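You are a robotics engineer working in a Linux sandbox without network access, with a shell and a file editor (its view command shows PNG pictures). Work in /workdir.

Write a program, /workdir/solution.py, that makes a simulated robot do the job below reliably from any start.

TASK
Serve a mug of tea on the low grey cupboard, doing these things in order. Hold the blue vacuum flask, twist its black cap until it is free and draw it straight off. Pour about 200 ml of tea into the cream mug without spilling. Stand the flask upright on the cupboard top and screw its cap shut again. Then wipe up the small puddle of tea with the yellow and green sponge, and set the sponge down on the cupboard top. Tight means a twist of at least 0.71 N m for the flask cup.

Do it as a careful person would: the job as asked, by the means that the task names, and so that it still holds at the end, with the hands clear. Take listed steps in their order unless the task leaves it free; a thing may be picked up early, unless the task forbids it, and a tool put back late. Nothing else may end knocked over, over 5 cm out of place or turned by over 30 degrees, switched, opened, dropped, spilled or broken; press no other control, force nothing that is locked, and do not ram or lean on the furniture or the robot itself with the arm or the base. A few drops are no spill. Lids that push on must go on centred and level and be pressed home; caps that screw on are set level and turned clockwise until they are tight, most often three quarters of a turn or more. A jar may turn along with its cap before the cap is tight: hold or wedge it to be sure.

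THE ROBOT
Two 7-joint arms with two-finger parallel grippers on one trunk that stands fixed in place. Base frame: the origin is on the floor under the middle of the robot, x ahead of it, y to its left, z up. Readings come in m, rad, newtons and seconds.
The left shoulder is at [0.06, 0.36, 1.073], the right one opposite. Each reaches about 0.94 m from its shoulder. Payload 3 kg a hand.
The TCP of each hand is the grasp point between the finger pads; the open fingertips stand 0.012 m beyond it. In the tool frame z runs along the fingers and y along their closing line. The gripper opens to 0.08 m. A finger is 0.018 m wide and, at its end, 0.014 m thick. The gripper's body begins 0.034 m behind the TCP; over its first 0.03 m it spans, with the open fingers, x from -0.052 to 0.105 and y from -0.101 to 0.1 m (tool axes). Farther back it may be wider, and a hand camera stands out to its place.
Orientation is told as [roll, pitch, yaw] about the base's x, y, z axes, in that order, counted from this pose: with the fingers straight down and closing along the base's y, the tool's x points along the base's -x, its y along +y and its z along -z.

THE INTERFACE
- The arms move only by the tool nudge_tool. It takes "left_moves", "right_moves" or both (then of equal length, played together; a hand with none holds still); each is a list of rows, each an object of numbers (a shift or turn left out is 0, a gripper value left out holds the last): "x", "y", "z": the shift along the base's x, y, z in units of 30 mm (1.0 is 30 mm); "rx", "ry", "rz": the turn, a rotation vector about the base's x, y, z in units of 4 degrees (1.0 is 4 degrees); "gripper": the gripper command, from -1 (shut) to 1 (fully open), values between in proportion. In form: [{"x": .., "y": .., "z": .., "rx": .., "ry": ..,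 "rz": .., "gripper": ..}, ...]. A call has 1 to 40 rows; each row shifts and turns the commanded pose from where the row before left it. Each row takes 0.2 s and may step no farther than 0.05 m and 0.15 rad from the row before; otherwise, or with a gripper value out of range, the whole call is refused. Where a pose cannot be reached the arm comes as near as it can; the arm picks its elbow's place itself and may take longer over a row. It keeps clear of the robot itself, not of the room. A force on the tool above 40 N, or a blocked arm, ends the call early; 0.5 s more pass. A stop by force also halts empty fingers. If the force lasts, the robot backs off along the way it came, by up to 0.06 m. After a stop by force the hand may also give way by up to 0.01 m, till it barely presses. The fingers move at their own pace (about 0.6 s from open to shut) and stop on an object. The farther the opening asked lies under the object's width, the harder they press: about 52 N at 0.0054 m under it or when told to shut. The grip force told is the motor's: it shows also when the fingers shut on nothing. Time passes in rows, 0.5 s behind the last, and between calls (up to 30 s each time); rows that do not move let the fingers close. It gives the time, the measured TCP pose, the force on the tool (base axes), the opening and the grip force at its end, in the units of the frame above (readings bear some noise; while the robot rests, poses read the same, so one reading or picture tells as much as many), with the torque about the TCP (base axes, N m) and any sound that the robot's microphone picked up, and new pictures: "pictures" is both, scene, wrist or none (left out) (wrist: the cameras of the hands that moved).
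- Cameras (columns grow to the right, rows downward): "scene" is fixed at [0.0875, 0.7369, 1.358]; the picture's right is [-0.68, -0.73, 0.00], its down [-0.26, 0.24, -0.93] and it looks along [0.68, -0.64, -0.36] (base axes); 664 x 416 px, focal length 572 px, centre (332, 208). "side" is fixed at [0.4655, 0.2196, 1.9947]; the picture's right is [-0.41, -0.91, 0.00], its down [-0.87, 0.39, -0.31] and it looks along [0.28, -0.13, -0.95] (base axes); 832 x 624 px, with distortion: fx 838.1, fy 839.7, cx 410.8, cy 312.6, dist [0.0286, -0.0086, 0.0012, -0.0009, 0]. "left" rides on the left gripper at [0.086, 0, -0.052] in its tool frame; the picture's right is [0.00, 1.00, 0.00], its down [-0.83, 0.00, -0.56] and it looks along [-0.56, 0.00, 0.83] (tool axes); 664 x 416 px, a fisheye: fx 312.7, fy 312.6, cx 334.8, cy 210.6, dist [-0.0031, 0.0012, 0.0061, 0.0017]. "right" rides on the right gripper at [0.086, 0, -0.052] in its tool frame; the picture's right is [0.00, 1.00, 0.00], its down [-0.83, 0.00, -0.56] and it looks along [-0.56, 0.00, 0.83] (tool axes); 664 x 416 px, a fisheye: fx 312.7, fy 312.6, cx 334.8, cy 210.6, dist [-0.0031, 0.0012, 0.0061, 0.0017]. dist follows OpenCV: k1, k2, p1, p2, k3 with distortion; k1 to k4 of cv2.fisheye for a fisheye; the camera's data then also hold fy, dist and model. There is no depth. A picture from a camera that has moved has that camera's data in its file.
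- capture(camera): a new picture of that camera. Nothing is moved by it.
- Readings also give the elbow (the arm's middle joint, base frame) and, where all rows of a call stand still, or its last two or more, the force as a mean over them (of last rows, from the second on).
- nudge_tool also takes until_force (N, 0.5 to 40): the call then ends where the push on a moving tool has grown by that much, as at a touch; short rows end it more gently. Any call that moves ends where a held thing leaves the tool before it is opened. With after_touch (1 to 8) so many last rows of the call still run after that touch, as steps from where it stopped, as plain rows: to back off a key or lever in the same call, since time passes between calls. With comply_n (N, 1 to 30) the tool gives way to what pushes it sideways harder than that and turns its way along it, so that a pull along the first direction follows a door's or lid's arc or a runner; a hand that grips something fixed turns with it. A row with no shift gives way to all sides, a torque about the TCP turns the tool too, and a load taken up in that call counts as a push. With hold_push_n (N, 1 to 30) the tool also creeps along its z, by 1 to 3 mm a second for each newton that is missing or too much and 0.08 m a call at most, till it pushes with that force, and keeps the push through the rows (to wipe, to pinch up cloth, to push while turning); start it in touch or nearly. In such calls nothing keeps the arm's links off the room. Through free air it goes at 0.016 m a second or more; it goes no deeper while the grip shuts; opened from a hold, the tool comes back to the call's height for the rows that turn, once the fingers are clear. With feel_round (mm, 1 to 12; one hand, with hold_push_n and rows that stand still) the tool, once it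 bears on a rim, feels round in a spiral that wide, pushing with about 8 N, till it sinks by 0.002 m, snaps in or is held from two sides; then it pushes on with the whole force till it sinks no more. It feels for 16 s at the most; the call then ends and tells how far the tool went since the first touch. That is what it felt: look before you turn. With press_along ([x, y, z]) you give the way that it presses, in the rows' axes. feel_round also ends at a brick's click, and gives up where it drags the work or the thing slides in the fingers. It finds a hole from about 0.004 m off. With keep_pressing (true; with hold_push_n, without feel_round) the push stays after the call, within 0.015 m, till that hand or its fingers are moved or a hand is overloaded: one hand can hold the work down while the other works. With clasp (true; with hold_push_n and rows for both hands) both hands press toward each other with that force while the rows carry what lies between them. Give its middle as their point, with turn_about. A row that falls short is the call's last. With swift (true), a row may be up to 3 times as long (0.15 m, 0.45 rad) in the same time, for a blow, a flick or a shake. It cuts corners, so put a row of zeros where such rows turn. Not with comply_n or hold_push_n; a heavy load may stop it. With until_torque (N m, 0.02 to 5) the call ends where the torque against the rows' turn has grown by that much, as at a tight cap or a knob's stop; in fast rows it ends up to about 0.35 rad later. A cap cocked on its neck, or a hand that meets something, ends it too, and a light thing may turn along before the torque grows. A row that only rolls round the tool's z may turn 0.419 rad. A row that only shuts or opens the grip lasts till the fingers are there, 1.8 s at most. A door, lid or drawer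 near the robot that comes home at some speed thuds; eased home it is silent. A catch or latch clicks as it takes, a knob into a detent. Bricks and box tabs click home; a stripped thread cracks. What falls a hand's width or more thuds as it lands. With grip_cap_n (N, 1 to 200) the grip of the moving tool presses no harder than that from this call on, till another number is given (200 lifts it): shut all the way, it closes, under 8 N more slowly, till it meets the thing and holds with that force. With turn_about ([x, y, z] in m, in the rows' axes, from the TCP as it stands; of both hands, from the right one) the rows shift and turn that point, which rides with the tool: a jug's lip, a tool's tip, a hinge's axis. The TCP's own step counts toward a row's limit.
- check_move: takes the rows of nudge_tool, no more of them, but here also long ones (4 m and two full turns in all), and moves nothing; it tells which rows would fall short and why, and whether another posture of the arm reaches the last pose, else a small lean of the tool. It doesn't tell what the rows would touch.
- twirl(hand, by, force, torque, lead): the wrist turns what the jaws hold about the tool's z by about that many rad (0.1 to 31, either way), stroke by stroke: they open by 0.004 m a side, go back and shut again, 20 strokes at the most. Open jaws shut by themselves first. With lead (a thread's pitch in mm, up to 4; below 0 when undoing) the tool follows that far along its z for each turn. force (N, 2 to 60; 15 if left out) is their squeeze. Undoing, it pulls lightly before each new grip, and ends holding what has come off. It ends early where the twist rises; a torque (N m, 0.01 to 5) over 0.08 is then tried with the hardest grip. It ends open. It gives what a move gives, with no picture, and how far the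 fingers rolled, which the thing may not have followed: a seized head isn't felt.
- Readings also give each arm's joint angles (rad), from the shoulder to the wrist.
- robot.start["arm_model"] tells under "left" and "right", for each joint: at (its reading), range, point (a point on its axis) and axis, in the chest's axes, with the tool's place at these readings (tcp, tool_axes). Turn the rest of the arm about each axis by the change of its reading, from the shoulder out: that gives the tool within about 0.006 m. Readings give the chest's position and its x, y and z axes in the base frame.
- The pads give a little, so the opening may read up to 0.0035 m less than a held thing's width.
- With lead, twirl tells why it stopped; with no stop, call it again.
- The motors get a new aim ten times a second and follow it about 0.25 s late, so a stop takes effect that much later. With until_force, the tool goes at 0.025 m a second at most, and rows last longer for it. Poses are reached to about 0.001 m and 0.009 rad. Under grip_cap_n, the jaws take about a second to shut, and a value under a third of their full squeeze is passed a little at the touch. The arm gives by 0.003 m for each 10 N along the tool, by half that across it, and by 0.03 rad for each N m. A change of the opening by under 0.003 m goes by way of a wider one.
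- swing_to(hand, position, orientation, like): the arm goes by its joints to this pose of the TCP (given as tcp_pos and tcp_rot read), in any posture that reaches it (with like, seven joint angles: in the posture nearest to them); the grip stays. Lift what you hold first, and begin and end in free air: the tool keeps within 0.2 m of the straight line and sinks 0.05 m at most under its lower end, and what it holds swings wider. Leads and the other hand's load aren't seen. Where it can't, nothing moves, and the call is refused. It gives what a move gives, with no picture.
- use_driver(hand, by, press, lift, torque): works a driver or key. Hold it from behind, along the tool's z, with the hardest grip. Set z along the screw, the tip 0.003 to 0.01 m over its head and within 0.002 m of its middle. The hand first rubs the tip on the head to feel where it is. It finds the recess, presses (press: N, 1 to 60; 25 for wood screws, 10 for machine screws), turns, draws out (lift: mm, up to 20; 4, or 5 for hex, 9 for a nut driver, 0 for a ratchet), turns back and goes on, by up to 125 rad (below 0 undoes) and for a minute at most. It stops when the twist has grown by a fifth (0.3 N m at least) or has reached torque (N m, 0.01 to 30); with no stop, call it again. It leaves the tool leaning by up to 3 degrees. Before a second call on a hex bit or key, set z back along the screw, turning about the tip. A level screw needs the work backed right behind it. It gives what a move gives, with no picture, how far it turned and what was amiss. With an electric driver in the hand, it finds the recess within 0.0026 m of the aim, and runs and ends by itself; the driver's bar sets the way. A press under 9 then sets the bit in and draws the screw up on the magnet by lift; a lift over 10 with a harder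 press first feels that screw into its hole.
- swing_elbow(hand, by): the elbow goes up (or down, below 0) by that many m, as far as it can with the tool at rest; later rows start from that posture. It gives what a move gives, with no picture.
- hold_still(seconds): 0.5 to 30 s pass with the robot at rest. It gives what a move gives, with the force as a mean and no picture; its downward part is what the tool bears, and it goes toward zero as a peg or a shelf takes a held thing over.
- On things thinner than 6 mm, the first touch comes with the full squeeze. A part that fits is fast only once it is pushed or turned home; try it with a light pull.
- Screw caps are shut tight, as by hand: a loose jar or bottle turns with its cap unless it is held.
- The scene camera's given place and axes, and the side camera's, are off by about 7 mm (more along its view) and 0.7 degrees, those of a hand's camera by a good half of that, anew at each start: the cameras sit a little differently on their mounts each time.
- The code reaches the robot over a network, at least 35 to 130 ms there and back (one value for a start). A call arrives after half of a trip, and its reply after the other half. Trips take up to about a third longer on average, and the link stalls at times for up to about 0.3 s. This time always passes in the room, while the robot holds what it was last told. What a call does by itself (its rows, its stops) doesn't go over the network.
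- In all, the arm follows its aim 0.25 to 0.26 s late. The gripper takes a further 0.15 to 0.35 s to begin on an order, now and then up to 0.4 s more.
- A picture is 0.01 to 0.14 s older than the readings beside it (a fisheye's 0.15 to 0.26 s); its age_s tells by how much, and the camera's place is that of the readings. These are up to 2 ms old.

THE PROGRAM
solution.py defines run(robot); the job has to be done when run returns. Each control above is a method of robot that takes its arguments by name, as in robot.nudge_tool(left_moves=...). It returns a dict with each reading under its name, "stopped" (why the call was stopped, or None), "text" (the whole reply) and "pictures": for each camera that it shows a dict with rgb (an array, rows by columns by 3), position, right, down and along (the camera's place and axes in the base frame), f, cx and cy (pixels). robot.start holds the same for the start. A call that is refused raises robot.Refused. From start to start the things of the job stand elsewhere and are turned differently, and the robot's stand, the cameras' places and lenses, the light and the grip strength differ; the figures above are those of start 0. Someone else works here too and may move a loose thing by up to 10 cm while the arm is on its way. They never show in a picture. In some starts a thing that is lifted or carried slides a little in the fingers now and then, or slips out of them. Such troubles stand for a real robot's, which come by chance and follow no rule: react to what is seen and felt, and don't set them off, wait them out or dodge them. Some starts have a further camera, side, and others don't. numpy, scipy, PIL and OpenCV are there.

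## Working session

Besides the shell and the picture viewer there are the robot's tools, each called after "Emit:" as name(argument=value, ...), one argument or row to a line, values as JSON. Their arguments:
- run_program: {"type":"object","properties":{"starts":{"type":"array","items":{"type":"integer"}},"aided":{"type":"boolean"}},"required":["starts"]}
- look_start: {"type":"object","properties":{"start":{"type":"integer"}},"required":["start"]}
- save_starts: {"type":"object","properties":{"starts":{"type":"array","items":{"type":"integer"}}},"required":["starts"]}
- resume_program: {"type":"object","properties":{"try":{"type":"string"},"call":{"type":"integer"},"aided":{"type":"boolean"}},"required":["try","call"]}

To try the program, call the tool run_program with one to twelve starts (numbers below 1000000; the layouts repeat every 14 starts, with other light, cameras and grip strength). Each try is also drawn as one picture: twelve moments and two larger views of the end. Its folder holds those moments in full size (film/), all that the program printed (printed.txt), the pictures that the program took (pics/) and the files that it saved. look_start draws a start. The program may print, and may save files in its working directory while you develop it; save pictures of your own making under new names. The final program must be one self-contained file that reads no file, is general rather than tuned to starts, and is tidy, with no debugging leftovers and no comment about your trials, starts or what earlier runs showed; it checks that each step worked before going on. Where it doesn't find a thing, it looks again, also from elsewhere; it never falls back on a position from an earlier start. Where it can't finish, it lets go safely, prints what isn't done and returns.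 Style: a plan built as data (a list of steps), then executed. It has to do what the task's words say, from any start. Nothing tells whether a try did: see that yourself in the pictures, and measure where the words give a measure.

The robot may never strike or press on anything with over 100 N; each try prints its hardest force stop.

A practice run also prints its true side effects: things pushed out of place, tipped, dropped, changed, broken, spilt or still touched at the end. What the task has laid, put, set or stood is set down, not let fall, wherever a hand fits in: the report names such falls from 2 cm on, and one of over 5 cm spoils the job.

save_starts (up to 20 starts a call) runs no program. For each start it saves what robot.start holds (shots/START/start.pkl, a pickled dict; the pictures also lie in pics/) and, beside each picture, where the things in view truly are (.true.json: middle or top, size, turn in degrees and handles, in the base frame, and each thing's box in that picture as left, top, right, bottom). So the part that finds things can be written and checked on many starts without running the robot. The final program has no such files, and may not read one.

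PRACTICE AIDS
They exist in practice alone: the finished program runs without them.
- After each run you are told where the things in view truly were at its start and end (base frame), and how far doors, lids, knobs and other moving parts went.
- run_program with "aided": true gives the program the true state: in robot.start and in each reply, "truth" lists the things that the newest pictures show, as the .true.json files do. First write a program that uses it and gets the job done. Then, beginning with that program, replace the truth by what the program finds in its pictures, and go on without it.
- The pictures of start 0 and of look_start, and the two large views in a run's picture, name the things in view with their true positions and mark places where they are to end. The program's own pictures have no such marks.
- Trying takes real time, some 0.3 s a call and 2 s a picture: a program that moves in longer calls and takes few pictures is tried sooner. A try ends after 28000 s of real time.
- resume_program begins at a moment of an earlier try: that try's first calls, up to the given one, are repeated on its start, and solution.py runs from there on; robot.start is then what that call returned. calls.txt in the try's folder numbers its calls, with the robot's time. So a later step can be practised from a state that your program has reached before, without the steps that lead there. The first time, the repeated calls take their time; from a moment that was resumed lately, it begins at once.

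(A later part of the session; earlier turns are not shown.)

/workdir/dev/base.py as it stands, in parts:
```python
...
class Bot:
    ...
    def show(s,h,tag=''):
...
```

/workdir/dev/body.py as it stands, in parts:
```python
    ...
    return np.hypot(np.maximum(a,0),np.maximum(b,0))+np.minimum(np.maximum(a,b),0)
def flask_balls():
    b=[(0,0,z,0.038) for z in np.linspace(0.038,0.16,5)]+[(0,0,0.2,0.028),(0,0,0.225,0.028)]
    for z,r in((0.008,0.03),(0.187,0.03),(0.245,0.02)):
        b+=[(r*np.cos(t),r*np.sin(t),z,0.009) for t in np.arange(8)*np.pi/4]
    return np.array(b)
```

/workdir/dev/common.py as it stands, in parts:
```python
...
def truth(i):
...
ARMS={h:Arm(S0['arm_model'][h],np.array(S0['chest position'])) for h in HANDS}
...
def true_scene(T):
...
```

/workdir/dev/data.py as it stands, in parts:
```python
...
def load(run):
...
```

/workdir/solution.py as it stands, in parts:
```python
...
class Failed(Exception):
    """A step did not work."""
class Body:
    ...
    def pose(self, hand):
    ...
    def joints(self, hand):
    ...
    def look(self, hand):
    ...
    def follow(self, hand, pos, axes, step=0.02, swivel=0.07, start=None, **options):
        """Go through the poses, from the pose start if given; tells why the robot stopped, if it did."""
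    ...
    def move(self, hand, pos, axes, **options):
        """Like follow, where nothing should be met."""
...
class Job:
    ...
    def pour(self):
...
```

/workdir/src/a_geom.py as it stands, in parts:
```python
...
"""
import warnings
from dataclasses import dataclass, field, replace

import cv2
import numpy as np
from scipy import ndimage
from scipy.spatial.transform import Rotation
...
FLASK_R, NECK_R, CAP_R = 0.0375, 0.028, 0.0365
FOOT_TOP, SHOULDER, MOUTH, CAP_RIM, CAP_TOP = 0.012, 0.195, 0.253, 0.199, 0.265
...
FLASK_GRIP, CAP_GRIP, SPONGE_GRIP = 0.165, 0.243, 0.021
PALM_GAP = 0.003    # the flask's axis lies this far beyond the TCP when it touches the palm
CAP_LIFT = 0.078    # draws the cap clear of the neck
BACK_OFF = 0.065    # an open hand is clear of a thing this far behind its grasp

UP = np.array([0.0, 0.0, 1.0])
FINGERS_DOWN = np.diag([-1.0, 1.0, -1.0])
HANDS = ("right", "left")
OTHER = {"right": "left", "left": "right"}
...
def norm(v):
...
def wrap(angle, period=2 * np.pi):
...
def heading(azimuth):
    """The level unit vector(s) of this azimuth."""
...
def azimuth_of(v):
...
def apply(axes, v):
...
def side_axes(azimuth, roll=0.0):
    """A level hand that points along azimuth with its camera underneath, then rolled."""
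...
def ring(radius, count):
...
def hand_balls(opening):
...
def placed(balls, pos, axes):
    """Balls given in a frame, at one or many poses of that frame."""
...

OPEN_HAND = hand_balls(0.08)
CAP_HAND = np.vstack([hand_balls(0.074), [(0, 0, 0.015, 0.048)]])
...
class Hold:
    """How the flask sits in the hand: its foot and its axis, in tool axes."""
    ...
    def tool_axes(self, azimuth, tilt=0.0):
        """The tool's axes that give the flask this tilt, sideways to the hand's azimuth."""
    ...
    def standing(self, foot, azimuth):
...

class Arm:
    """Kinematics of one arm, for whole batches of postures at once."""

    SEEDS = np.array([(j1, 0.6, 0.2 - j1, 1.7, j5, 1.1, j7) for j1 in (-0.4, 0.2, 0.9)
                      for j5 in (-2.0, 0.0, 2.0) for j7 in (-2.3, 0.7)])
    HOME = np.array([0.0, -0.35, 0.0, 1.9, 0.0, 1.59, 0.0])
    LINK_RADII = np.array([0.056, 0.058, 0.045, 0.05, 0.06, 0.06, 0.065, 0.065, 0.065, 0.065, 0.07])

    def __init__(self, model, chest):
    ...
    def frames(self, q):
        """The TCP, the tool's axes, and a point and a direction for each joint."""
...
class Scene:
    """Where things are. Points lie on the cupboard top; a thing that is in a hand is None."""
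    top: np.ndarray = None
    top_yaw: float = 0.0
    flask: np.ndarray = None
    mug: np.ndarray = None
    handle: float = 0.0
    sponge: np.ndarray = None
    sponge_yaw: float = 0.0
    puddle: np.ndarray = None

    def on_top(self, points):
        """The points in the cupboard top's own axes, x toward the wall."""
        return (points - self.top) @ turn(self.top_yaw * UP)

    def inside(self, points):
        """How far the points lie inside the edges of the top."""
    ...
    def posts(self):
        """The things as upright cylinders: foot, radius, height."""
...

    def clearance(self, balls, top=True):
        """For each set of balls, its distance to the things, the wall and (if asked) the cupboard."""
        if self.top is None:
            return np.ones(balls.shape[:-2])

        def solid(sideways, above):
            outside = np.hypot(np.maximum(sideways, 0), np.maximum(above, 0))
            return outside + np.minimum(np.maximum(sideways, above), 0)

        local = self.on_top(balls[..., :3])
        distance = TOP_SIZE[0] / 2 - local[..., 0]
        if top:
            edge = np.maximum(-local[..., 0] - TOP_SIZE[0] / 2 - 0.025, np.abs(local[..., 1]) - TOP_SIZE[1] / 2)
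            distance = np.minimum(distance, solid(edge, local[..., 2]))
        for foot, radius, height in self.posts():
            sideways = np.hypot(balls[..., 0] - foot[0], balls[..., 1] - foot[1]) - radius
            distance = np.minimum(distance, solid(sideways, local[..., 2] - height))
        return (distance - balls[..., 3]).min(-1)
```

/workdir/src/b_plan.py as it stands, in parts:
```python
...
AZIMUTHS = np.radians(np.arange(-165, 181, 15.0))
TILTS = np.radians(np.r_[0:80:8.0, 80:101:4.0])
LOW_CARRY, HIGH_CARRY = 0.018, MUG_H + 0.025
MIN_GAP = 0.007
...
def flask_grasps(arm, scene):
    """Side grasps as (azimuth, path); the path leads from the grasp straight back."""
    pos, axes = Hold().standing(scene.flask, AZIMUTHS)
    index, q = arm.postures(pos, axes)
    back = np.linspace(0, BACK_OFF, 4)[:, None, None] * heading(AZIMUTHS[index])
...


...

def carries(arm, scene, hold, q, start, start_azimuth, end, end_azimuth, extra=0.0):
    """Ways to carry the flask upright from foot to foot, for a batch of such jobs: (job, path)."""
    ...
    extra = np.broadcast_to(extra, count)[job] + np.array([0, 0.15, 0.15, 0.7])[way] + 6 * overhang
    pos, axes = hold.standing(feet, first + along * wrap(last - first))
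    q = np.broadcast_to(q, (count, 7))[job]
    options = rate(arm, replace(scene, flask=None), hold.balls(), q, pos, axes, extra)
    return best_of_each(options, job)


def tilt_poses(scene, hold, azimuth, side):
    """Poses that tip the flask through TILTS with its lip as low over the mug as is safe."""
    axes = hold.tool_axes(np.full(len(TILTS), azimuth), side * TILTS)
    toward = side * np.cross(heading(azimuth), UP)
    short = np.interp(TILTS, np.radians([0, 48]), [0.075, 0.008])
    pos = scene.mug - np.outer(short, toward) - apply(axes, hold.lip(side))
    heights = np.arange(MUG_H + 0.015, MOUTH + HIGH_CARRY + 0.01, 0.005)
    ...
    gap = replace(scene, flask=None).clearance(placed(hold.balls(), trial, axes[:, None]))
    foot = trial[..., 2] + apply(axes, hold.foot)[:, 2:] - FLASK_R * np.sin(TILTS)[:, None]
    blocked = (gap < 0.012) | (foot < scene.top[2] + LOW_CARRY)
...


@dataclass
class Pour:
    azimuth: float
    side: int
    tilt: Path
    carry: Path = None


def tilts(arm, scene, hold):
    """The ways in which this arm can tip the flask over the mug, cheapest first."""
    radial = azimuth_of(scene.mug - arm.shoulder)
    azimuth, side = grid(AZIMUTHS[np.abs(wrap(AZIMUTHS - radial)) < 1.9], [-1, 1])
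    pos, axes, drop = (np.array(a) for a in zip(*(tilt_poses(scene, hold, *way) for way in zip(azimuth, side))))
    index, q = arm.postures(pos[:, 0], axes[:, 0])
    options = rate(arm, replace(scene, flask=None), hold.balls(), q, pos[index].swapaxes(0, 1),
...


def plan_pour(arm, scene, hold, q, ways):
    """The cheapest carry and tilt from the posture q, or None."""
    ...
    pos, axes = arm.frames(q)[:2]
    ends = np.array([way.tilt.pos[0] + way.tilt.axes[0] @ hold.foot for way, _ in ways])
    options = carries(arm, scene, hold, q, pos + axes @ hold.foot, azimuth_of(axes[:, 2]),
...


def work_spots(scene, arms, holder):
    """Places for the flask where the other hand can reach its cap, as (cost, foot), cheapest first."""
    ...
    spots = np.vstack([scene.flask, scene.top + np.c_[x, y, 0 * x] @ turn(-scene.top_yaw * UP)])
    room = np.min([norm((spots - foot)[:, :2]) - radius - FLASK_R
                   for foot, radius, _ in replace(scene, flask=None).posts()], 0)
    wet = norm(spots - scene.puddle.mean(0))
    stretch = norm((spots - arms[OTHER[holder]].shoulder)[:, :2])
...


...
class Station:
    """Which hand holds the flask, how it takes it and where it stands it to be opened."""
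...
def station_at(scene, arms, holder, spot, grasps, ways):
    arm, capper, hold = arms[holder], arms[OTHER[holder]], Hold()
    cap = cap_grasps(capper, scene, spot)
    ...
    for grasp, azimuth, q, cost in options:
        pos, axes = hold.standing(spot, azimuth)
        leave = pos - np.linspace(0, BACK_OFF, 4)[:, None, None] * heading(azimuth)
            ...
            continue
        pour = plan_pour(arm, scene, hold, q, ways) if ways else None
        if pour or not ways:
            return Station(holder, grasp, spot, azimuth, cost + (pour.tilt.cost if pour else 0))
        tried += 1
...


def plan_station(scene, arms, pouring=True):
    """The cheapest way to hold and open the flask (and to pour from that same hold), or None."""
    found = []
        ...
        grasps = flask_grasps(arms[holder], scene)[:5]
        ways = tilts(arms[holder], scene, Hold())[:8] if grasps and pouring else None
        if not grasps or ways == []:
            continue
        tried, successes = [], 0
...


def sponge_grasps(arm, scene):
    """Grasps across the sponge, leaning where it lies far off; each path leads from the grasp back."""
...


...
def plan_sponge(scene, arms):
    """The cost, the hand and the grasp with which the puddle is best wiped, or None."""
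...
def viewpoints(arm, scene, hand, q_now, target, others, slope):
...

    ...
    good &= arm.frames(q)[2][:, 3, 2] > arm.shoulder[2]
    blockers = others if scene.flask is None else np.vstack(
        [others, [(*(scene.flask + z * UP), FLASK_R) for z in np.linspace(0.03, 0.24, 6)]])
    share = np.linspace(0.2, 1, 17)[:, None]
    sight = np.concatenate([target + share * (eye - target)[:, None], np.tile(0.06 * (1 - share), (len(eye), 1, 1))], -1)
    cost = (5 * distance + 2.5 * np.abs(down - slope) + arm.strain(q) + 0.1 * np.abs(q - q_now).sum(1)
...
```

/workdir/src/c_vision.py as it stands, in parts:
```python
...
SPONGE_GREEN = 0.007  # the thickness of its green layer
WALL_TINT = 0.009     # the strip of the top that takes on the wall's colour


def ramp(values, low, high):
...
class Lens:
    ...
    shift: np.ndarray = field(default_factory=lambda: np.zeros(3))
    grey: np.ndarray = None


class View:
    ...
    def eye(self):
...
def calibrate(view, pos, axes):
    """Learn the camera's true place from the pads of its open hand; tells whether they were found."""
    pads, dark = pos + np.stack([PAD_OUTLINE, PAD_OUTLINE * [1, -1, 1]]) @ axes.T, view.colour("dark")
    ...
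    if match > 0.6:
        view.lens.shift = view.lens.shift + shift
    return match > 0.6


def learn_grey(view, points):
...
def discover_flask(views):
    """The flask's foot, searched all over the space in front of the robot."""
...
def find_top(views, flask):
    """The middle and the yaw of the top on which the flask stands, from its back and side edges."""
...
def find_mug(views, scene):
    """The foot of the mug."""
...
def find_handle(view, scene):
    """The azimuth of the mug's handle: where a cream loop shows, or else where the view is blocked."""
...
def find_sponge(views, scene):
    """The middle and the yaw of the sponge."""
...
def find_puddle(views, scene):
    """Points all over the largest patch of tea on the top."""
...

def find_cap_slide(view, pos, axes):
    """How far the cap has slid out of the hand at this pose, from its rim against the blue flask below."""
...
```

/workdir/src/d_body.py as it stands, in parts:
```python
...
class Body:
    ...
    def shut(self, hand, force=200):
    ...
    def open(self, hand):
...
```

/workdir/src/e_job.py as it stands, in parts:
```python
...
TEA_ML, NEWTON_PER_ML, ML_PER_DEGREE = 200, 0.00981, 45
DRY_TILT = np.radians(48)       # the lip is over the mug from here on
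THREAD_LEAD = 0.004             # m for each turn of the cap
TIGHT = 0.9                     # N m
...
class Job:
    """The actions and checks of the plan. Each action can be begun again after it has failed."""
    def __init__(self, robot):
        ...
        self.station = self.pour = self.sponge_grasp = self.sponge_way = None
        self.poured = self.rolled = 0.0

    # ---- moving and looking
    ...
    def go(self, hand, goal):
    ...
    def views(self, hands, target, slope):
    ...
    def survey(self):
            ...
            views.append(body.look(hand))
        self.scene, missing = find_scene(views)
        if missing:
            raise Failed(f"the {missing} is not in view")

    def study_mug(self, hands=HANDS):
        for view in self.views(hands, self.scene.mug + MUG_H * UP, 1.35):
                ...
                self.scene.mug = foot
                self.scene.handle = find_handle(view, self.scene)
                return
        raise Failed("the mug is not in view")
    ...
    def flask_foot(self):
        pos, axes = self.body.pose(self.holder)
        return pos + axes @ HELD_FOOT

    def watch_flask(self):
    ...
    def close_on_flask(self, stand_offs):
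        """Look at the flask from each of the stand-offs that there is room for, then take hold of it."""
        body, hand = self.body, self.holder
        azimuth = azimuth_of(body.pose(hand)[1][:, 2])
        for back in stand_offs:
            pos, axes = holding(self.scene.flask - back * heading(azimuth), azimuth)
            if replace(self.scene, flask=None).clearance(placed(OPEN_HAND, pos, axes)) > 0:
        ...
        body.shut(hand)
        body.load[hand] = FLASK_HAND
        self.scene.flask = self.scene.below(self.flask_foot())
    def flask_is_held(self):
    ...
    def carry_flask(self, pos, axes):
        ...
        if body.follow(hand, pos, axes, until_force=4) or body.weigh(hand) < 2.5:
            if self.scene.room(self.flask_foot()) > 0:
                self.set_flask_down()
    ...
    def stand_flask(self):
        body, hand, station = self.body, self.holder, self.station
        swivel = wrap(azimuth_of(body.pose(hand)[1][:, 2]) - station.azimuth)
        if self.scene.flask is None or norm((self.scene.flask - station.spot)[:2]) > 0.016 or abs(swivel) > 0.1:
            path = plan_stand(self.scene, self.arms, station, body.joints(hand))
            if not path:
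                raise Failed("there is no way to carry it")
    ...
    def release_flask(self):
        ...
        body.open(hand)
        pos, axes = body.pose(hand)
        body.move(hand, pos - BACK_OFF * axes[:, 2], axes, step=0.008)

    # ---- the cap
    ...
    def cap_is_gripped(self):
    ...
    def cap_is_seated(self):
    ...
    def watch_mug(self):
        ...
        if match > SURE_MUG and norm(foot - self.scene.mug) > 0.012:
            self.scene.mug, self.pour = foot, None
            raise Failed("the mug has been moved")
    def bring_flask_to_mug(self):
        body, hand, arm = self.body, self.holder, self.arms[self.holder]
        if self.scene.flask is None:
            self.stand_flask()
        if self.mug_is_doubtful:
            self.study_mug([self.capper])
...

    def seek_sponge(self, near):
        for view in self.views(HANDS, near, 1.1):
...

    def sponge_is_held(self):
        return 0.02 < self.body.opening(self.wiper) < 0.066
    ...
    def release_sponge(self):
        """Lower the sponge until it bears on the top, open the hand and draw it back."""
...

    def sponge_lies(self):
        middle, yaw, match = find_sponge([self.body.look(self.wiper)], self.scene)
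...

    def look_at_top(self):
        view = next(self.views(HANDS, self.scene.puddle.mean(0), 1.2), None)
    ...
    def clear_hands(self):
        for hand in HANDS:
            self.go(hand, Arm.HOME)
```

```bash
cd /workdir; python - <<'EOF'
import re
def sub(path, old, new, count=1):
    s=open(path).read()
    assert s.count(old)>=1, (path, old)
    if count==1: assert s.count(old)==1, (path, old, s.count(old))
    open(path,'w').write(s.replace(old,new))
A='src/a_geom.py'; B='src/b_plan.py'; C='src/c_vision.py'; E='src/e_job.py'
s=open(A).read()
i=s.index('OPEN_HAND = hand_balls(0.08)'); j=s.index('class Arm:')
s=s[:i]+'''def flask_balls():
    """The flask in the hand, less its foot, which may rest on the cupboard."""
    balls = [(-z, 0, 0, FLASK_R) for z in np.linspace(0.052, 0.16, 5)] + [(-z, 0, 0, NECK_R) for z in (0.2, 0.225)]
    for z, radius in ((0.024, FLASK_R), (SHOULDER - 0.008, FLASK_R), (MOUTH - 0.008, NECK_R)):
        balls += [(-z, x, y, 0.009) for x, y, _ in ring(radius - 0.008, 8)]
    return placed(np.array(balls), HELD_FOOT, np.eye(3))


def holding(foot, azimuth):
    """The pose of a hand that points along azimuth and holds the flask upright on this foot."""
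    axes = side_axes(azimuth)
    return foot - apply(axes, HELD_FOOT), axes


OPEN_HAND = hand_balls(0.08)
FLASK_HAND = np.vstack([hand_balls(0.074), flask_balls()])
CAP_HAND = np.vstack([hand_balls(0.074), [(0, 0, 0.015, 0.048)]])
SPONGE_HAND = np.vstack([hand_balls(0.05), [(x, 0, -0.008, 0.02) for x in (-0.035, 0.035)]])


'''+s[j:]
open(A,'w').write(s)
sub(A,'''import warnings
from dataclasses import dataclass, field, replace
''','''import warnings
from collections import Counter
from dataclasses import dataclass, field, replace
from itertools import cycle
from typing import Callable
''')
sub(A,'''BACK_OFF = 0.065    # an open hand is clear of a thing this far behind its grasp
''','''BACK_OFF = 0.065    # an open hand is clear of a thing this far behind its grasp
HELD_FOOT = np.array([FLASK_GRIP, 0.0, PALM_GAP])  # the foot of the held flask, in tool axes
''')
sub(A,'''"""Where things are. Points lie on the cupboard top; a thing that is in a hand is None."""''','''"""Where things are. Points lie on the cupboard top; a thing that is not in the way is None."""''')
sub(A,'''    def on_top(self, points):''','''    def raised(self, by):
        """The same scene with the top so much higher."""
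        names = ("top", "flask", "mug", "sponge", "puddle")
        return replace(self, **{name: getattr(self, name) + by * UP for name in names})

    def below(self, point):
        return np.r_[point[:2], self.top[2]]

    def on_top(self, points):''')
sub(A,'''    def clearance(self, balls, top=True):''','''    def room(self, feet):
        """How much room the flask would have, to the other things and the edges, on these feet."""
        gaps = [norm((feet - foot)[..., :2]) - radius for foot, radius, _ in replace(self, flask=None).posts()]
        return np.min(gaps + [self.inside(feet)], 0) - FLASK_R

    def clearance(self, balls, top=True):''')

sub(B,"pos, axes = Hold().standing(scene.flask, AZIMUTHS)","pos, axes = holding(scene.flask, AZIMUTHS)")
sub(B,"def carries(arm, scene, hold, q,","def carries(arm, scene, q,")
sub(B,"pos, axes = hold.standing(feet, first","pos, axes = holding(feet, first")
sub(B,"hold.balls()","FLASK_HAND",0)
sub(B,"def tilt_poses(scene, hold, azimuth, side):","def tilt_poses(scene, azimuth, side):")
sub(B,"axes = hold.tool_axes(np.full(len(TILTS), azimuth), side * TILTS)","axes = side_axes(np.full(len(TILTS), azimuth), side * TILTS)\n    lip = HELD_FOOT - [MOUTH, side * NECK_R, 0]")
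sub(B,"short = np.interp(TILTS, np.radians([0, 48]), [0.075, 0.008])","short = np.interp(TILTS, [0, DRY_TILT], [0.075, 0.008])")
sub(B,"apply(axes, hold.lip(side))","apply(axes, lip)")
sub(B,"apply(axes, hold.foot)","apply(axes, HELD_FOOT)")
sub(B,"LOW_CARRY, HIGH_CARRY =","DRY_TILT = np.radians(48)  # no tea runs yet; the lip is over the mug from here on\nLOW_CARRY, HIGH_CARRY =")
sub(B,'''class Pour:
    azimuth: float
    side: int
    tilt: Path
    carry: Path = None
''','''class Pour:
    """A way to pour: the hand's azimuth, the side it rolls to, its poses at TILTS and the carry to them."""
    azimuth: float
    side: int
    tilt: Path
    carry: Path = None

    def poses(self, start, end):
        """The hand's poses from one tilt to another."""
        angles = np.linspace(start, end, 2 + int(abs(end - start) / 0.07))
        pos = np.stack([np.interp(angles, TILTS, part) for part in self.tilt.pos.T], 1)
        return pos, side_axes(np.full(len(angles), self.azimuth), self.side * angles)
''')
sub(B,"def tilts(arm, scene, hold):","def tilts(arm, scene):")
sub(B,"tilt_poses(scene, hold, *way)","tilt_poses(scene, *way)")
sub(B,"def plan_pour(arm, scene, hold, q, ways):","def plan_pour(arm, scene, q, ways):")
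sub(B,"@ hold.foot","@ HELD_FOOT",0)
sub(B,"carries(arm, scene, hold, ","carries(arm, scene, ",0)
sub(B,'''    room = np.min([norm((spots - foot)[:, :2]) - radius - FLASK_R
                   for foot, radius, _ in replace(scene, flask=None).posts()], 0)
''','''    room = scene.room(spots)
''')
sub(B,"arm, capper, hold = arms[holder], arms[OTHER[holder]], Hold()","arm, capper = arms[holder], arms[OTHER[holder]]")
sub(B,"hold.standing(spot, azimuth)","holding(spot, azimuth)")
sub(B,'''        pour = plan_pour(arm, scene, hold, q, ways) if ways else None
        if pour or not ways:
            return Station(holder, grasp, spot, azimuth, cost + (pour.tilt.cost if pour else 0))''','''        pour = plan_pour(arm, scene, q, ways)
        if pour:
            return Station(holder, grasp, spot, azimuth, cost + pour.tilt.cost)''')
sub(B,'''def plan_station(scene, arms, pouring=True):
    """The cheapest way to hold and open the flask (and to pour from that same hold), or None."""''','''def plan_station(scene, arms):
    """The cheapest way to hold the flask, open it and pour, or None."""''')
sub(B,'''        ways = tilts(arms[holder], scene, Hold())[:8] if grasps and pouring else None
        if not grasps or ways == []:
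''','''        ways = grasps and tilts(arms[holder], scene)[:8]
        if not ways:
''')
sub(B,'''def sponge_grasps(arm, scene):''','''def plan_stand(scene, arms, station, q):
    """The carry from the posture q to the station, or else to a free place near it; None if there is none."""
    arm, wish = arms[station.holder], scene.below(station.spot)
    pos, axes = arm.frames(q)[:2]
    spots = np.array([wish] + [spot for _, spot in work_spots(replace(scene, flask=wish), arms, station.holder)[:20]])
    options = carries(arm, scene, q, pos + axes @ HELD_FOOT, azimuth_of(axes[:, 2]), spots,
                      np.full(len(spots), station.azimuth), 50 * norm(spots - wish))
    return options[0][1] if options else None


def sponge_grasps(arm, scene):''')
sub(B,'''    blockers = others if scene.flask is None else np.vstack(
        [others, [(*(scene.flask + z * UP), FLASK_R) for z in np.linspace(0.03, 0.24, 6)]])
''','''    blockers = others
    if scene.flask is not None and norm((target - scene.flask)[:2]) > FLASK_R:
        blockers = np.vstack([others, [(*(scene.flask + z * UP), FLASK_R) for z in np.linspace(0.03, 0.24, 6)]])
''')

sub(C,'''WALL_TINT = 0.009     # the strip of the top that takes on the wall's colour
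''','''WALL_TINT = 0.009     # the strip of the top that takes on the wall's colour
SURE_FLASK, SURE_FLASK_NEAR, SURE_MUG, SURE_SPONGE = 0.45, 0.25, 0.58, 0.3  # matches that one picture must reach
''')
sub(C,'''    grey: np.ndarray = None

''','''    known: bool = False
    grey: np.ndarray = None

''')
sub(C,'''"""Learn the camera's true place from the pads of its open hand; tells whether they were found."""''','''"""Learn the camera's true place from the pads of its open hand, if they show well."""''')
sub(C,'''        view.lens.shift = view.lens.shift + shift
    return match > 0.6
''','''        view.lens.shift, view.lens.known = shift, True
''')
sub(C,'''def find_cap_slide(''','''def find_scene(views):
    """All the things, from pictures of the whole top: the scene, or else the name of what is missing."""
    flask, match = discover_flask(views)
    if match < SURE_FLASK:
        return None, "flask"
    for view in views:
        learn_grey(view, flask + np.vstack([ring(radius, 24) for radius in (0.06, 0.09, 0.12)]))
    top, yaw, match = find_top(views, flask)
    if match < 0.1:
        return None, "cupboard"
    scene = Scene(top, yaw, flask)
    for view in views:
        learn_grey(view, scene.spots(0.02, 0.02))
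    scene.mug, match = find_mug(views, scene)
    if match < SURE_MUG / 2:
        return None, "mug"
    scene.sponge, scene.sponge_yaw, match = find_sponge(views, scene)
    if match < SURE_SPONGE:
        return None, "sponge"
    scene.puddle = find_puddle(views, scene)
    return (scene, None) if len(scene.puddle) > 50 else (None, "puddle")


def find_cap_slide(''')

sub(E,"DRY_TILT = np.radians(48)       # the lip is over the mug from here on\n","")
sub(E,'''        self.poured = self.rolled = 0.0
''','''        self.poured, self.mug_was_moved, self.left_over = 0.0, False, ()
''')
sub(E,'''        self.scene, missing = find_scene(views)
        if missing:
            raise Failed(f"the {missing} is not in view")
''','''        scene, missing = find_scene(views)
        if missing:
            raise Failed(f"the {missing} is not in view")
        self.scene = scene
''')
sub(E,'''                self.scene.handle = find_handle(view, self.scene)
''','''                self.scene.handle, self.mug_was_moved = find_handle(view, self.scene), False
''')
sub(E,'''        return pos + axes @ HELD_FOOT
''','''        return pos + PALM_GAP * axes[:, 2] - FLASK_GRIP * UP
''')
sub(E,'''        body, hand, station = self.body, self.holder, self.station
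''','''        body, hand, station = self.body, self.holder, self.station
        if self.scene.flask is not None and not self.flask_is_held():
            body.open(hand)
            self.close_on_flask((0.06, 0.035))
''')
sub(E,'''        pos, axes = body.pose(hand)
        body.move(hand, pos - BACK_OFF * axes[:, 2], axes, step=0.008)
''','''        azimuth = azimuth_of(body.pose(hand)[1][:, 2])
        body.move(hand, *holding(self.scene.flask - BACK_OFF * heading(azimuth), azimuth), step=0.008)
''')
sub(E,"self.scene.mug, self.pour = foot, None","self.scene.mug, self.mug_was_moved = foot, True")
sub(E,'''        if self.scene.flask is None:
            self.stand_flask()
        if self.mug_is_doubtful:''','''        if self.scene.flask is None or not self.flask_is_held():
            self.stand_flask()
        if self.mug_was_moved:''')
s=open(E).read()
i=s.index('    def seek_sponge('); j=s.index('    def sponge_is_held(')
s=s[:i]+'''    def sight_sponge(self, view=None):
        """Correct the sponge's place from this view, or the wiper's; tells whether it lies there."""
        middle, yaw, match = find_sponge([view or self.body.look(self.wiper)], self.scene)
        if match > SURE_SPONGE:
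            self.scene.sponge, self.scene.sponge_yaw = middle, yaw
        return match > SURE_SPONGE

    def seek_sponge(self):
        if self.sponge_is_in_hand():
            self.release_sponge()
        if not any(self.sight_sponge(view) for view in self.views(HANDS, self.scene.sponge, 1.1)):
            raise Failed("the sponge is not in view")

    def take_sponge(self):
        body, planned = self.body, replace(self.scene)
        plan = plan_sponge(self.scene, self.arms)
        if not plan:
            raise Failed("there is no way to take it and wipe")
        _, self.wiper, self.sponge_grasp = _, hand, grasp = plan
        self.go(OTHER[hand], Arm.HOME)
        self.go(hand, grasp.joints[-1])
        seen = self.sight_sponge()
        offset, swivel = self.scene.sponge - planned.sponge, wrap(self.scene.sponge_yaw - planned.sponge_yaw, np.pi)
        if not seen or norm(offset) > 0.012 or abs(swivel) > 0.15:
            raise Failed("it has been moved")
        body.follow(hand, grasp.pos[::-1] + offset, grasp.axes[::-1], step=0.005, until_force=4)
        body.shut(hand, 12)
        body.load[hand] = SPONGE_HAND

    def sponge_is_in_hand(self):
        return self.body.load[self.wiper] is SPONGE_HAND

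'''+s[j:]
i=s.index('    def sponge_lies('); j=s.index('    def look_at_top(')
s=s[:i]+s[j:]
s=s.replace('''        for hand in HANDS:
            self.go(hand, Arm.HOME)
''','''        for hand in HANDS:
            if self.body.load[hand] is OPEN_HAND:
                self.go(hand, Arm.HOME)

    # ---- giving up

    def flask_is_lifted(self):
        return self.body.load[self.holder] is FLASK_HAND and self.scene.flask is None

    def flask_can_be_left(self):
        return self.body.load[self.holder] is FLASK_HAND and self.scene.flask is not None

    def cap_can_go_back(self):
        return self.body.load[self.capper] is CAP_HAND and self.cap_is_gripped() and self.scene.flask is not None

    def cap_can_be_left(self):
        if self.scene.flask is None or norm((self.body.pose(self.capper)[0] - self.scene.flask)[:2]) > 0.02:
            return False
        return self.cap_is_seated() or not self.cap_is_gripped()
''')
open(E,'w').write(s)
EOF
cat > src/f_run.py <<'EOF'


# ---------------------------------------------------------------- the plan

@dataclass
class Step:
    what: str
    action: Callable
    check: Callable = None  # tells whether the action worked; most actions also check as they go
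    back: int = 0           # after a failure, the plan is taken up so many steps earlier
    when: Callable = None   # tells whether the step is called for at all


PLAN = [
    Step("find the things", Job.survey),
    Step("look at the mug", Job.study_mug),
    Step("hold the flask", Job.take_flask, Job.flask_is_held),
    Step("stand the flask where both hands reach it", Job.stand_flask, Job.flask_stands),
    Step("twist the cap free", Job.unscrew_cap, Job.cap_is_free),
    Step("draw the cap off", Job.draw_cap_off, Job.cap_is_held, back=1),
    Step("bring the flask to the mug", Job.bring_flask_to_mug, Job.flask_is_carried),
    Step("pour the tea", Job.pour_tea, Job.mug_is_filled, back=1),
    Step("stand the flask upright", Job.stand_flask, Job.flask_stands),
    Step("set the cap on", Job.seat_cap, Job.cap_is_seated),
    Step("screw the cap shut", Job.screw_cap_shut, Job.cap_is_tight, back=1),
    Step("let go of the cap", Job.release_cap),
    Step("let go of the flask", Job.release_flask, Job.sight_flask),
    Step("look at the puddle", Job.study_puddle),
    Step("look for the sponge", Job.seek_sponge),
    Step("take the sponge", Job.take_sponge, Job.sponge_is_held, back=1),
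    Step("wipe the puddle", Job.wipe, Job.sponge_is_held, back=2),
    Step("set the sponge down", Job.lay_sponge_down, Job.sight_sponge, back=3),
    Step("leave the top dry", Job.look_at_top, Job.top_is_dry, back=4),
    Step("draw the hands back", Job.clear_hands),
]

LET_GO = [
    Step("stand the flask down", Job.stand_flask, when=Job.flask_is_lifted),
    Step("put the cap back on the neck", Job.seat_cap, Job.cap_is_seated, when=Job.cap_can_go_back),
    Step("let go of the cap", Job.release_cap, when=Job.cap_can_be_left),
    Step("let go of the flask", Job.release_flask, when=Job.flask_can_be_left),
    Step("set the sponge down", Job.release_sponge, when=Job.sponge_is_in_hand),
    Step("draw the hands back", Job.clear_hands),
]


def execute(job, plan, tries):
    """Work through the steps, giving each so many tries; returns those that were not done."""
    index, failures = 0, Counter()
    while index < len(plan):
        step = plan[index]
        try:
            if not step.when or step.when(job):
                step.action(job)
                if step.check and not step.check(job):
                    raise Failed("the check says no")
            index += 1
        except Exception as trouble:  # whatever it is, the hands must not be left in mid-air
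            print(f"could not {step.what}: {trouble}")
            failures[index] += 1
            if failures[index] == tries:
                break
            index -= step.back
    return plan[index:]


def run(robot):
    job = Job(robot)
    undone = execute(job, PLAN, tries=5)
    if undone:
        for step in LET_GO:
            execute(job, [step], tries=2)
        print("not done:", "; ".join(step.what for step in undone))
    else:
        print("done")
EOF
cat > dev/log.py <<'EOF'

# ---- development harness: a log only
import time as _t, sys as _sys, pickle as _pk, traceback as _tb
np.set_printoptions(precision=3,suppress=True,linewidth=200)
TRUTH={}; LOG=open('log.txt','w'); _print=print
def _log(*a): _print(*a,file=LOG,flush=True)
def print(*a):
    _print(*a); _log('>>>',*a)
    if _sys.exc_info()[0] and not issubclass(_sys.exc_info()[0],Failed): _print(_tb.format_exc()); _log(_tb.format_exc())
def _upd(r):
    for t in r.get('truth',[]): TRUTH[t['name']]=t
def _mm(a): return str(np.round(np.asarray(a)*1000).astype(int))
def _true(n):
    if n not in TRUTH: return None
    c=np.r_[TRUTH[n]['centre'][:2],0.8]
    return c-0.019*heading(np.radians(TRUTH[n]['yaw'])) if n=='mug' else c
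def _spy(name,thing):
    f=globals()[name]
    def g(*a,**k):
        r=f(*a,**k); t=_true(thing)
        _log('   ',name,r[0],'err',_mm(r[0]-t) if t is not None else '',*[f'{x:.2f}' for x in r[1:]]); return r
    globals()[name]=g
for _n,_th in (('discover_flask','vacuum flask'),('find_flask','vacuum flask'),('refine_flask','vacuum flask'),('find_mug','mug'),('find_sponge','sponge'),('find_top','none')): _spy(_n,_th)
def _spy2(name,show):
    f=globals()[name]
    def g(*a,**k):
        t=_t.process_time(); r=f(*a,**k); _log('   ',name,show(r) if r is not None else None,f'{_t.process_time()-t:.1f}s'); return r
    globals()[name]=g
_spy2('find_handle',lambda r:f"{np.degrees(r):.0f} true {TRUTH.get('mug',{}).get('yaw')}")
_spy2('find_puddle',lambda r:f"{len(r)} {r.mean(0) if len(r) else ''}")
_spy2('find_cap_slide',lambda r:_mm(r))
_spy2('plan_station',lambda r:f"{r.holder} grasp az {np.degrees(azimuth_of(r.grasp.axes[0][:,2])):.0f} spot {r.spot} az {np.degrees(r.azimuth):.0f} cost {r.cost:.1f}")
class Spy:
    def __init__(s,robot):
        s._r=robot; s.start=robot.start; s.Refused=robot.Refused; s.n=0; s.last=robot.start; s.pics=[]; s.old={}; _upd(robot.start)
    def __getattr__(s,name):
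        def f(**kw):
            s.n+=1
            try: r=getattr(s._r,name)(**kw)
            except s.Refused as e: _log(s.n,'REFUSED',name,e); raise
            _upd(r); fr=_sys._getframe(1)
            while fr and not isinstance(fr.f_locals.get('self'),Job): fr=fr.f_back
            who=fr.f_code.co_name if fr else ''
            if name=='capture':
                s.pics.append(dict(n=s.n,who=who,cam=kw['camera'],pic={k:v for k,v in r['pictures'][kw['camera']].items() if k!='rgb'},
                    png=cv2.imencode('.png',r['pictures'][kw['camera']]['rgb'])[1],truth=dict(TRUTH),state={k:v for k,v in s.last.items() if k.startswith(('left_','right_'))}))
                return r
            s.last=r; out=f"{s.n} {r['time']:.0f}s {who[:12]} {name[:5]}"; shown=False
            for h in HANDS:
                R=Rotation.from_euler('xyz',r[h+'_tcp_rot']).as_matrix()@FINGERS_DOWN; p=np.array(r[h+'_tcp_pos'])
                if h+'_moves' in kw or kw.get('hand')==h or (name=='hold_still' and r[h+'_grip_width']<0.078 and (kw['seconds']>0.5 or 'cap' in who)):
                    shown=True
                    out+=f" {h[0]} {p} j{r[h+'_joint angles'][6]:.1f} w{r[h+'_grip_width']*1000:.1f} F{np.array(r.get(h+'_mean force',r[h+'_force']))} Tz{r[h+'_torque'][2]}"
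                    if r[h+'_grip_width']<0.078 and TRUTH:
                        n='sponge' if r[h+'_grip_width']<0.06 else 'flask cup' if R[2,2]<-0.3 else 'vacuum flask'
                        if n in TRUTH: out+=f" {n[:7]}@{_mm((np.array(TRUTH[n]['centre'])-p)@R)} t{TRUTH[n].get('tilt')}"+(f" y{TRUTH[n].get('yaw')}" if n=='flask cup' else '')
            ex=[l for l in r['text'].split('\n') if not l.startswith(('left_','right_','chest','time','truth')) and 'joints allow' not in l]
            for n in ('vacuum flask','mug','sponge'):
                if n in TRUTH:
                    c=np.array(TRUTH[n]['centre']); o=s.old.get(n,c); s.old[n]=c
                    held=any(r[h+'_grip_width']<0.078 and norm(np.array(r[h+'_tcp_pos'])-c)<0.09 for h in HANDS)
                    if norm(c-o)>0.003 and not held: out+=f' MOVED {n} {o}->{c}'; shown=True
            if shown or ex: _log(out,*[e[:70] for e in ex])
            return r
        return f
def _wrap(step):
    act=step.action
    def a(job): _log('==',step.what); act(job)
    step.action=a
for _s in PLAN+LET_GO: _wrap(_s)
_run=run
def run(robot):
    spy=Spy(robot); t0=_t.time()
    try: _run(spy)
    except Exception: _print(_tb.format_exc())
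    _pk.dump(spy.pics,open('shots.pkl','wb')); _print('END calls',spy.n,'sim %.0fs real %.0fs'%(spy.last['time'],_t.time()-t0))
EOF
cat > dev/build.sh <<'EOF'
#!/bin/sh
cd /workdir; cat src/[a-f]_*.py "$@" > solution.py && python -m py_compile solution.py && wc -l solution.py
EOF
chmod +x dev/build.sh; dev/build.sh; python -m pyflakes solution.py 2>&1 | head; grep -n "hold\b\|Hold" src/b_plan.py; cd dev; python - <<'EOF'
exec(open('common.py').read())
for i in (0,9):
    sc=true_scene(truth(i)); t=time.time(); st=plan_station(sc,ARMS); print(st.holder,st.spot,st.cost,time.time()-t)
    p=plan_stand(sc,ARMS,st,st.grasp.joints[0]); print(p.pos[[0,3,-1]])
    po=plan_pour(ARMS[st.holder],sc,p.joints[-1],tilts(ARMS[st.holder],sc)[:10]); pos,axes=po.poses(0,np.radians(86))
    lip=pos[-1]+axes[-1]@(HELD_FOOT-[MOUTH,po.side*NECK_R,0]); other=pos[-1]+axes[-1]@(HELD_FOOT-[MOUTH,-po.side*NECK_R,0]); print(lip-sc.mug,other-sc.mug)
EOF
```

```text
1674 solution.py
python3.13: No module named pyflakes
211:    """The cheapest way to hold the flask, open it and pour, or None."""
left [ 0.75 -0.25  0.8 ] 5.112267671392497 3.5759217739105225
[[ 0.819 -0.082  0.965]
 [ 0.819 -0.082  0.983]
 [ 0.749 -0.247  0.965]]
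[-0.008  0.     0.112] [-0.012  0.     0.168]
left [0.7 0.  0.8] 5.586497400179898 2.317066192626953
[[0.913 0.04  0.965]
 [0.913 0.04  0.983]
 [0.701 0.003 0.965]]
[-0.008 -0.002  0.112] [-0.011 -0.003  0.168]
```

```bash
cd /workdir; cat > dev/ed.py <<'EOF'
A='/workdir/src/a_geom.py'; B='/workdir/src/b_plan.py'; C='/workdir/src/c_vision.py'; D='/workdir/src/d_body.py'; E='/workdir/src/e_job.py'; F='/workdir/src/f_run.py'
def sub(path, old, new, count=1):
    s=open(path).read()
    assert s.count(old)>=1, (path, old)
    if count==1: assert s.count(old)==1, (path, old, s.count(old))
    open(path,'w').write(s.replace(old,new))
def between(path, a, b, new):
    s=open(path).read(); i=s.index(a); j=s.index(b,i)
    open(path,'w').write(s[:i]+new+s[j:])
EOF
cd dev; python - <<'EOF'
from ed import *
between(A,'    def room(self','    def clearance','''    def room(self, feet):
        """How far from the other things the flask would stand on these feet."""
        gaps = [norm((feet - foot)[..., :2]) - radius for foot, radius, _ in replace(self, flask=None).posts()]
        return np.min(gaps, 0) - FLASK_R

''')
sub(E,"            if self.scene.room(self.flask_foot()) > 0:","            if self.scene.room(self.flask_foot()) > 0 and self.scene.inside(self.flask_foot()) > 0.025:")
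EOF
./build.sh dev/log.py
```

```text
1750 solution.py
```

Emit:
run_program(
  starts=[137,151,8,0,1,5],
  aided=true,
)

```text
start 137: the program ran to its end; ended at 495 s after 209 calls; force stops 0; side effects: none; picture: runs/014_start137/film.png
truly, at the start (base frame, m): vacuum flask middle [0.73, -0.115, 0.926], turned -95.0 degrees; mug middle [0.836, -0.253, 0.847], turned -65.0 degrees; low cupboard top top [0.795, 0.05, 0.8], turned -90.0 degrees; sponge middle [0.664, 0.308, 0.816]; flask cup middle [0.73, -0.115, 1.032], turned -95.0 degrees
truly, at the end (base frame, m): vacuum flask middle [0.73, -0.114, 0.926], turned -90.0 degrees; mug middle [0.836, -0.253, 0.847], turned -65.0 degrees; low cupboard top top [0.795, 0.05, 0.8], turned -90.0 degrees; sponge middle [0.663, 0.305, 0.816]; flask cup middle [0.73, -0.114, 1.032], turned -136.0 degrees
truly, parts that move: left low cupboard door turns from 0 (shut) to 108 (open) degrees: 0 at the start, 0 to 0 on the way, 0 at the end
202 ml of tea are in the mug
done
END calls 209 sim 495s real 1951s

start 151: the program ran to its end; ended at 376 s after 162 calls; force stops 0; side effects: sponge was laid on the spill, not wiped over it; picture: runs/014_start151/film.png
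truly, at the start (base frame, m): vacuum flask middle [0.73, -0.115, 0.926], turned -95.0 degrees; mug middle [0.836, -0.253, 0.847], turned -65.0 degrees; low cupboard top top [0.795, 0.05, 0.8], turned -90.0 degrees; sponge middle [0.664, 0.308, 0.816]; flask cup middle [0.73, -0.115, 1.032], turned -95.0 degrees
truly, at the end (base frame, m): vacuum flask middle [0.727, -0.114, 0.926], turned -99.0 degrees; mug middle [0.836, -0.253, 0.847], turned -65.0 degrees; low cupboard top top [0.795, 0.05, 0.8], turned -90.0 degrees; sponge middle [0.664, 0.308, 0.816]; flask cup middle [0.727, -0.114, 1.036], turned -138.0 degrees
206 ml of tea are in the mug
could not stand the flask upright: the check says no
could not stand the flask upright: the check says no
could not stand the flask upright: the check says no
could not stand the flask upright: the check says no
could not stand the flask upright: the check says no
not done: stand the flask upright; set the cap on; screw the cap shut; let go of the cap; let go of the flask; look at the puddle; look for the sponge; take the sponge; wipe the puddle; set the sponge down; leave the top dry; draw the hands back
END calls 162 sim 376s real 1579s

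start 8: the program ran to its end; ended at 178 s after 131 calls; force stops 0; side effects: sponge was laid on the spill, not wiped over it; picture: runs/014_start8/film.png
truly, at the start (base frame, m): vacuum flask middle [0.83, -0.071, 0.926], turned -105.0 degrees; mug middle [0.638, -0.139, 0.847], turned 87.0 degrees; low cupboard top top [0.795, 0.1, 0.8], turned -90.0 degrees; sponge middle [0.925, 0.165, 0.816]; flask cup middle [0.83, -0.071, 1.032], turned -105.0 degrees
truly, at the end (base frame, m): vacuum flask middle [0.795, -0.088, 0.926], turned -126.0 degrees; mug middle [0.638, -0.139, 0.847], turned 87.0 degrees; low cupboard top top [0.795, 0.1, 0.8], turned -90.0 degrees; sponge middle [0.925, 0.165, 0.816]
could not stand the flask where both hands reach it: the flask has slipped or met something
could not stand the flask where both hands reach it: the flask has slipped or met something
could not stand the flask where both hands reach it: the flask has slipped or met something
could not stand the flask where both hands reach it: the flask has slipped or met something
could not stand the flask where both hands reach it: the flask has slipped or met something
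not done: stand the flask where both hands reach it; twist the cap free; draw the cap off; bring the flask to the mug; pour the tea; stand the flask upright; set the cap on; screw the cap shut; let go of the cap; let go of the flask; look at the puddle; look for the sponge; take the sponge; wipe the puddle; set the sponge down; leave the top dry; draw the hands back
END calls 131 sim 178s real 433s

start 0: the program ran to its end; ended at 537 s after 218 calls; force stops 0; side effects: none; picture: runs/014_start0/film.png
truly, at the start (base frame, m): vacuum flask middle [0.82, -0.085, 0.926], turned 119.0 degrees; mug middle [0.688, -0.036, 0.847], turned 110.0 degrees; low cupboard top top [0.845, 0.05, 0.8], turned -90.0 degrees; sponge middle [0.827, 0.352, 0.816]; flask cup middle [0.82, -0.085, 1.032], turned 119.0 degrees
truly, at the end (base frame, m): vacuum flask middle [0.717, -0.253, 0.926], turned 120.0 degrees; mug middle [0.688, -0.036, 0.847], turned 110.0 degrees; low cupboard top top [0.845, 0.05, 0.8], turned -90.0 degrees; sponge middle [0.827, 0.355, 0.816]; flask cup middle [0.717, -0.253, 1.032], turned 73.0 degrees
truly, parts that move: left low cupboard door turns from 0 (shut) to 108 (open) degrees: 0 at the start, 0 to 0 on the way, 0 at the end
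217 ml of tea are in the mug
done
END calls 218 sim 537s real 1898s

start 1: the program ran to its end; ended at 181 s after 128 calls; force stops 0; side effects: sponge was laid on the spill, not wiped over it; picture: runs/014_start1/film.png
truly, at the start (base frame, m): vacuum flask middle [0.726, -0.107, 0.926], turned -136.0 degrees; mug middle [0.802, -0.349, 0.847], turned 151.0 degrees; low cupboard top top [0.795, 0.0, 0.8], turned -90.0 degrees; sponge middle [0.833, 0.214, 0.816]; flask cup middle [0.726, -0.107, 1.032], turned -136.0 degrees
truly, at the end (base frame, m): vacuum flask middle [0.682, -0.082, 0.926], turned -126.0 degrees; mug middle [0.802, -0.349, 0.847], turned 151.0 degrees; low cupboard top top [0.795, 0.0, 0.8], turned -90.0 degrees; sponge middle [0.833, 0.214, 0.816]; flask cup middle [0.682, -0.082, 1.032], turned -126.0 degrees
could not stand the flask where both hands reach it: the flask has slipped or met something
could not stand the flask where both hands reach it: the flask has slipped or met something
could not stand the flask where both hands reach it: the flask has slipped or met something
could not stand the flask where both hands reach it: the flask has slipped or met something
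could not stand the flask where both hands reach it: the flask has slipped or met something
not done: stand the flask where both hands reach it; twist the cap free; draw the cap off; bring the flask to the mug; pour the tea; stand the flask upright; set the cap on; screw the cap shut; let go of the cap; let go of the flask; look at the puddle; look for the sponge; take the sponge; wipe the puddle; set the sponge down; leave the top dry; draw the hands back
END calls 128 sim 181s real 442s

start 5: the program ran to its end; ended at 655 s after 304 calls; force stops 0; side effects: sponge was laid on the spill, not wiped over it; picture: runs/014_start5/film.png
truly, at the start (base frame, m): vacuum flask middle [0.821, -0.056, 0.926], turned -50.0 degrees; mug middle [0.702, -0.196, 0.847], turned 153.0 degrees; low cupboard top top [0.795, 0.0, 0.8], turned -90.0 degrees; sponge middle [0.919, 0.152, 0.816]; flask cup middle [0.821, -0.056, 1.032], turned -50.0 degrees
truly, at the end (base frame, m): vacuum flask middle [0.639, 0.27, 0.926], turned -67.0 degrees; mug middle [0.702, -0.196, 0.847], turned 153.0 degrees; low cupboard top top [0.795, 0.0, 0.8], turned -90.0 degrees; sponge middle [0.919, 0.152, 0.816]; flask cup middle [0.639, 0.27, 1.032], turned 145.0 degrees
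could not twist the cap free: the check says no
could not twist the cap free: the check says no
could not twist the cap free: the check says no
could not twist the cap free: the check says no
210 ml of tea are in the mug
could not take the sponge: there is no way to take it and wipe
could not take the sponge: there is no way to take it and wipe
could not take the sponge: there is no way to take it and wipe
could not take the sponge: there is no way to take it and wipe
could not take the sponge: there is no way to take it and wipe
not done: take the sponge; wipe the puddle; set the sponge down; leave the top dry; draw the hands back
END calls 304 sim 655s real 2251s
```

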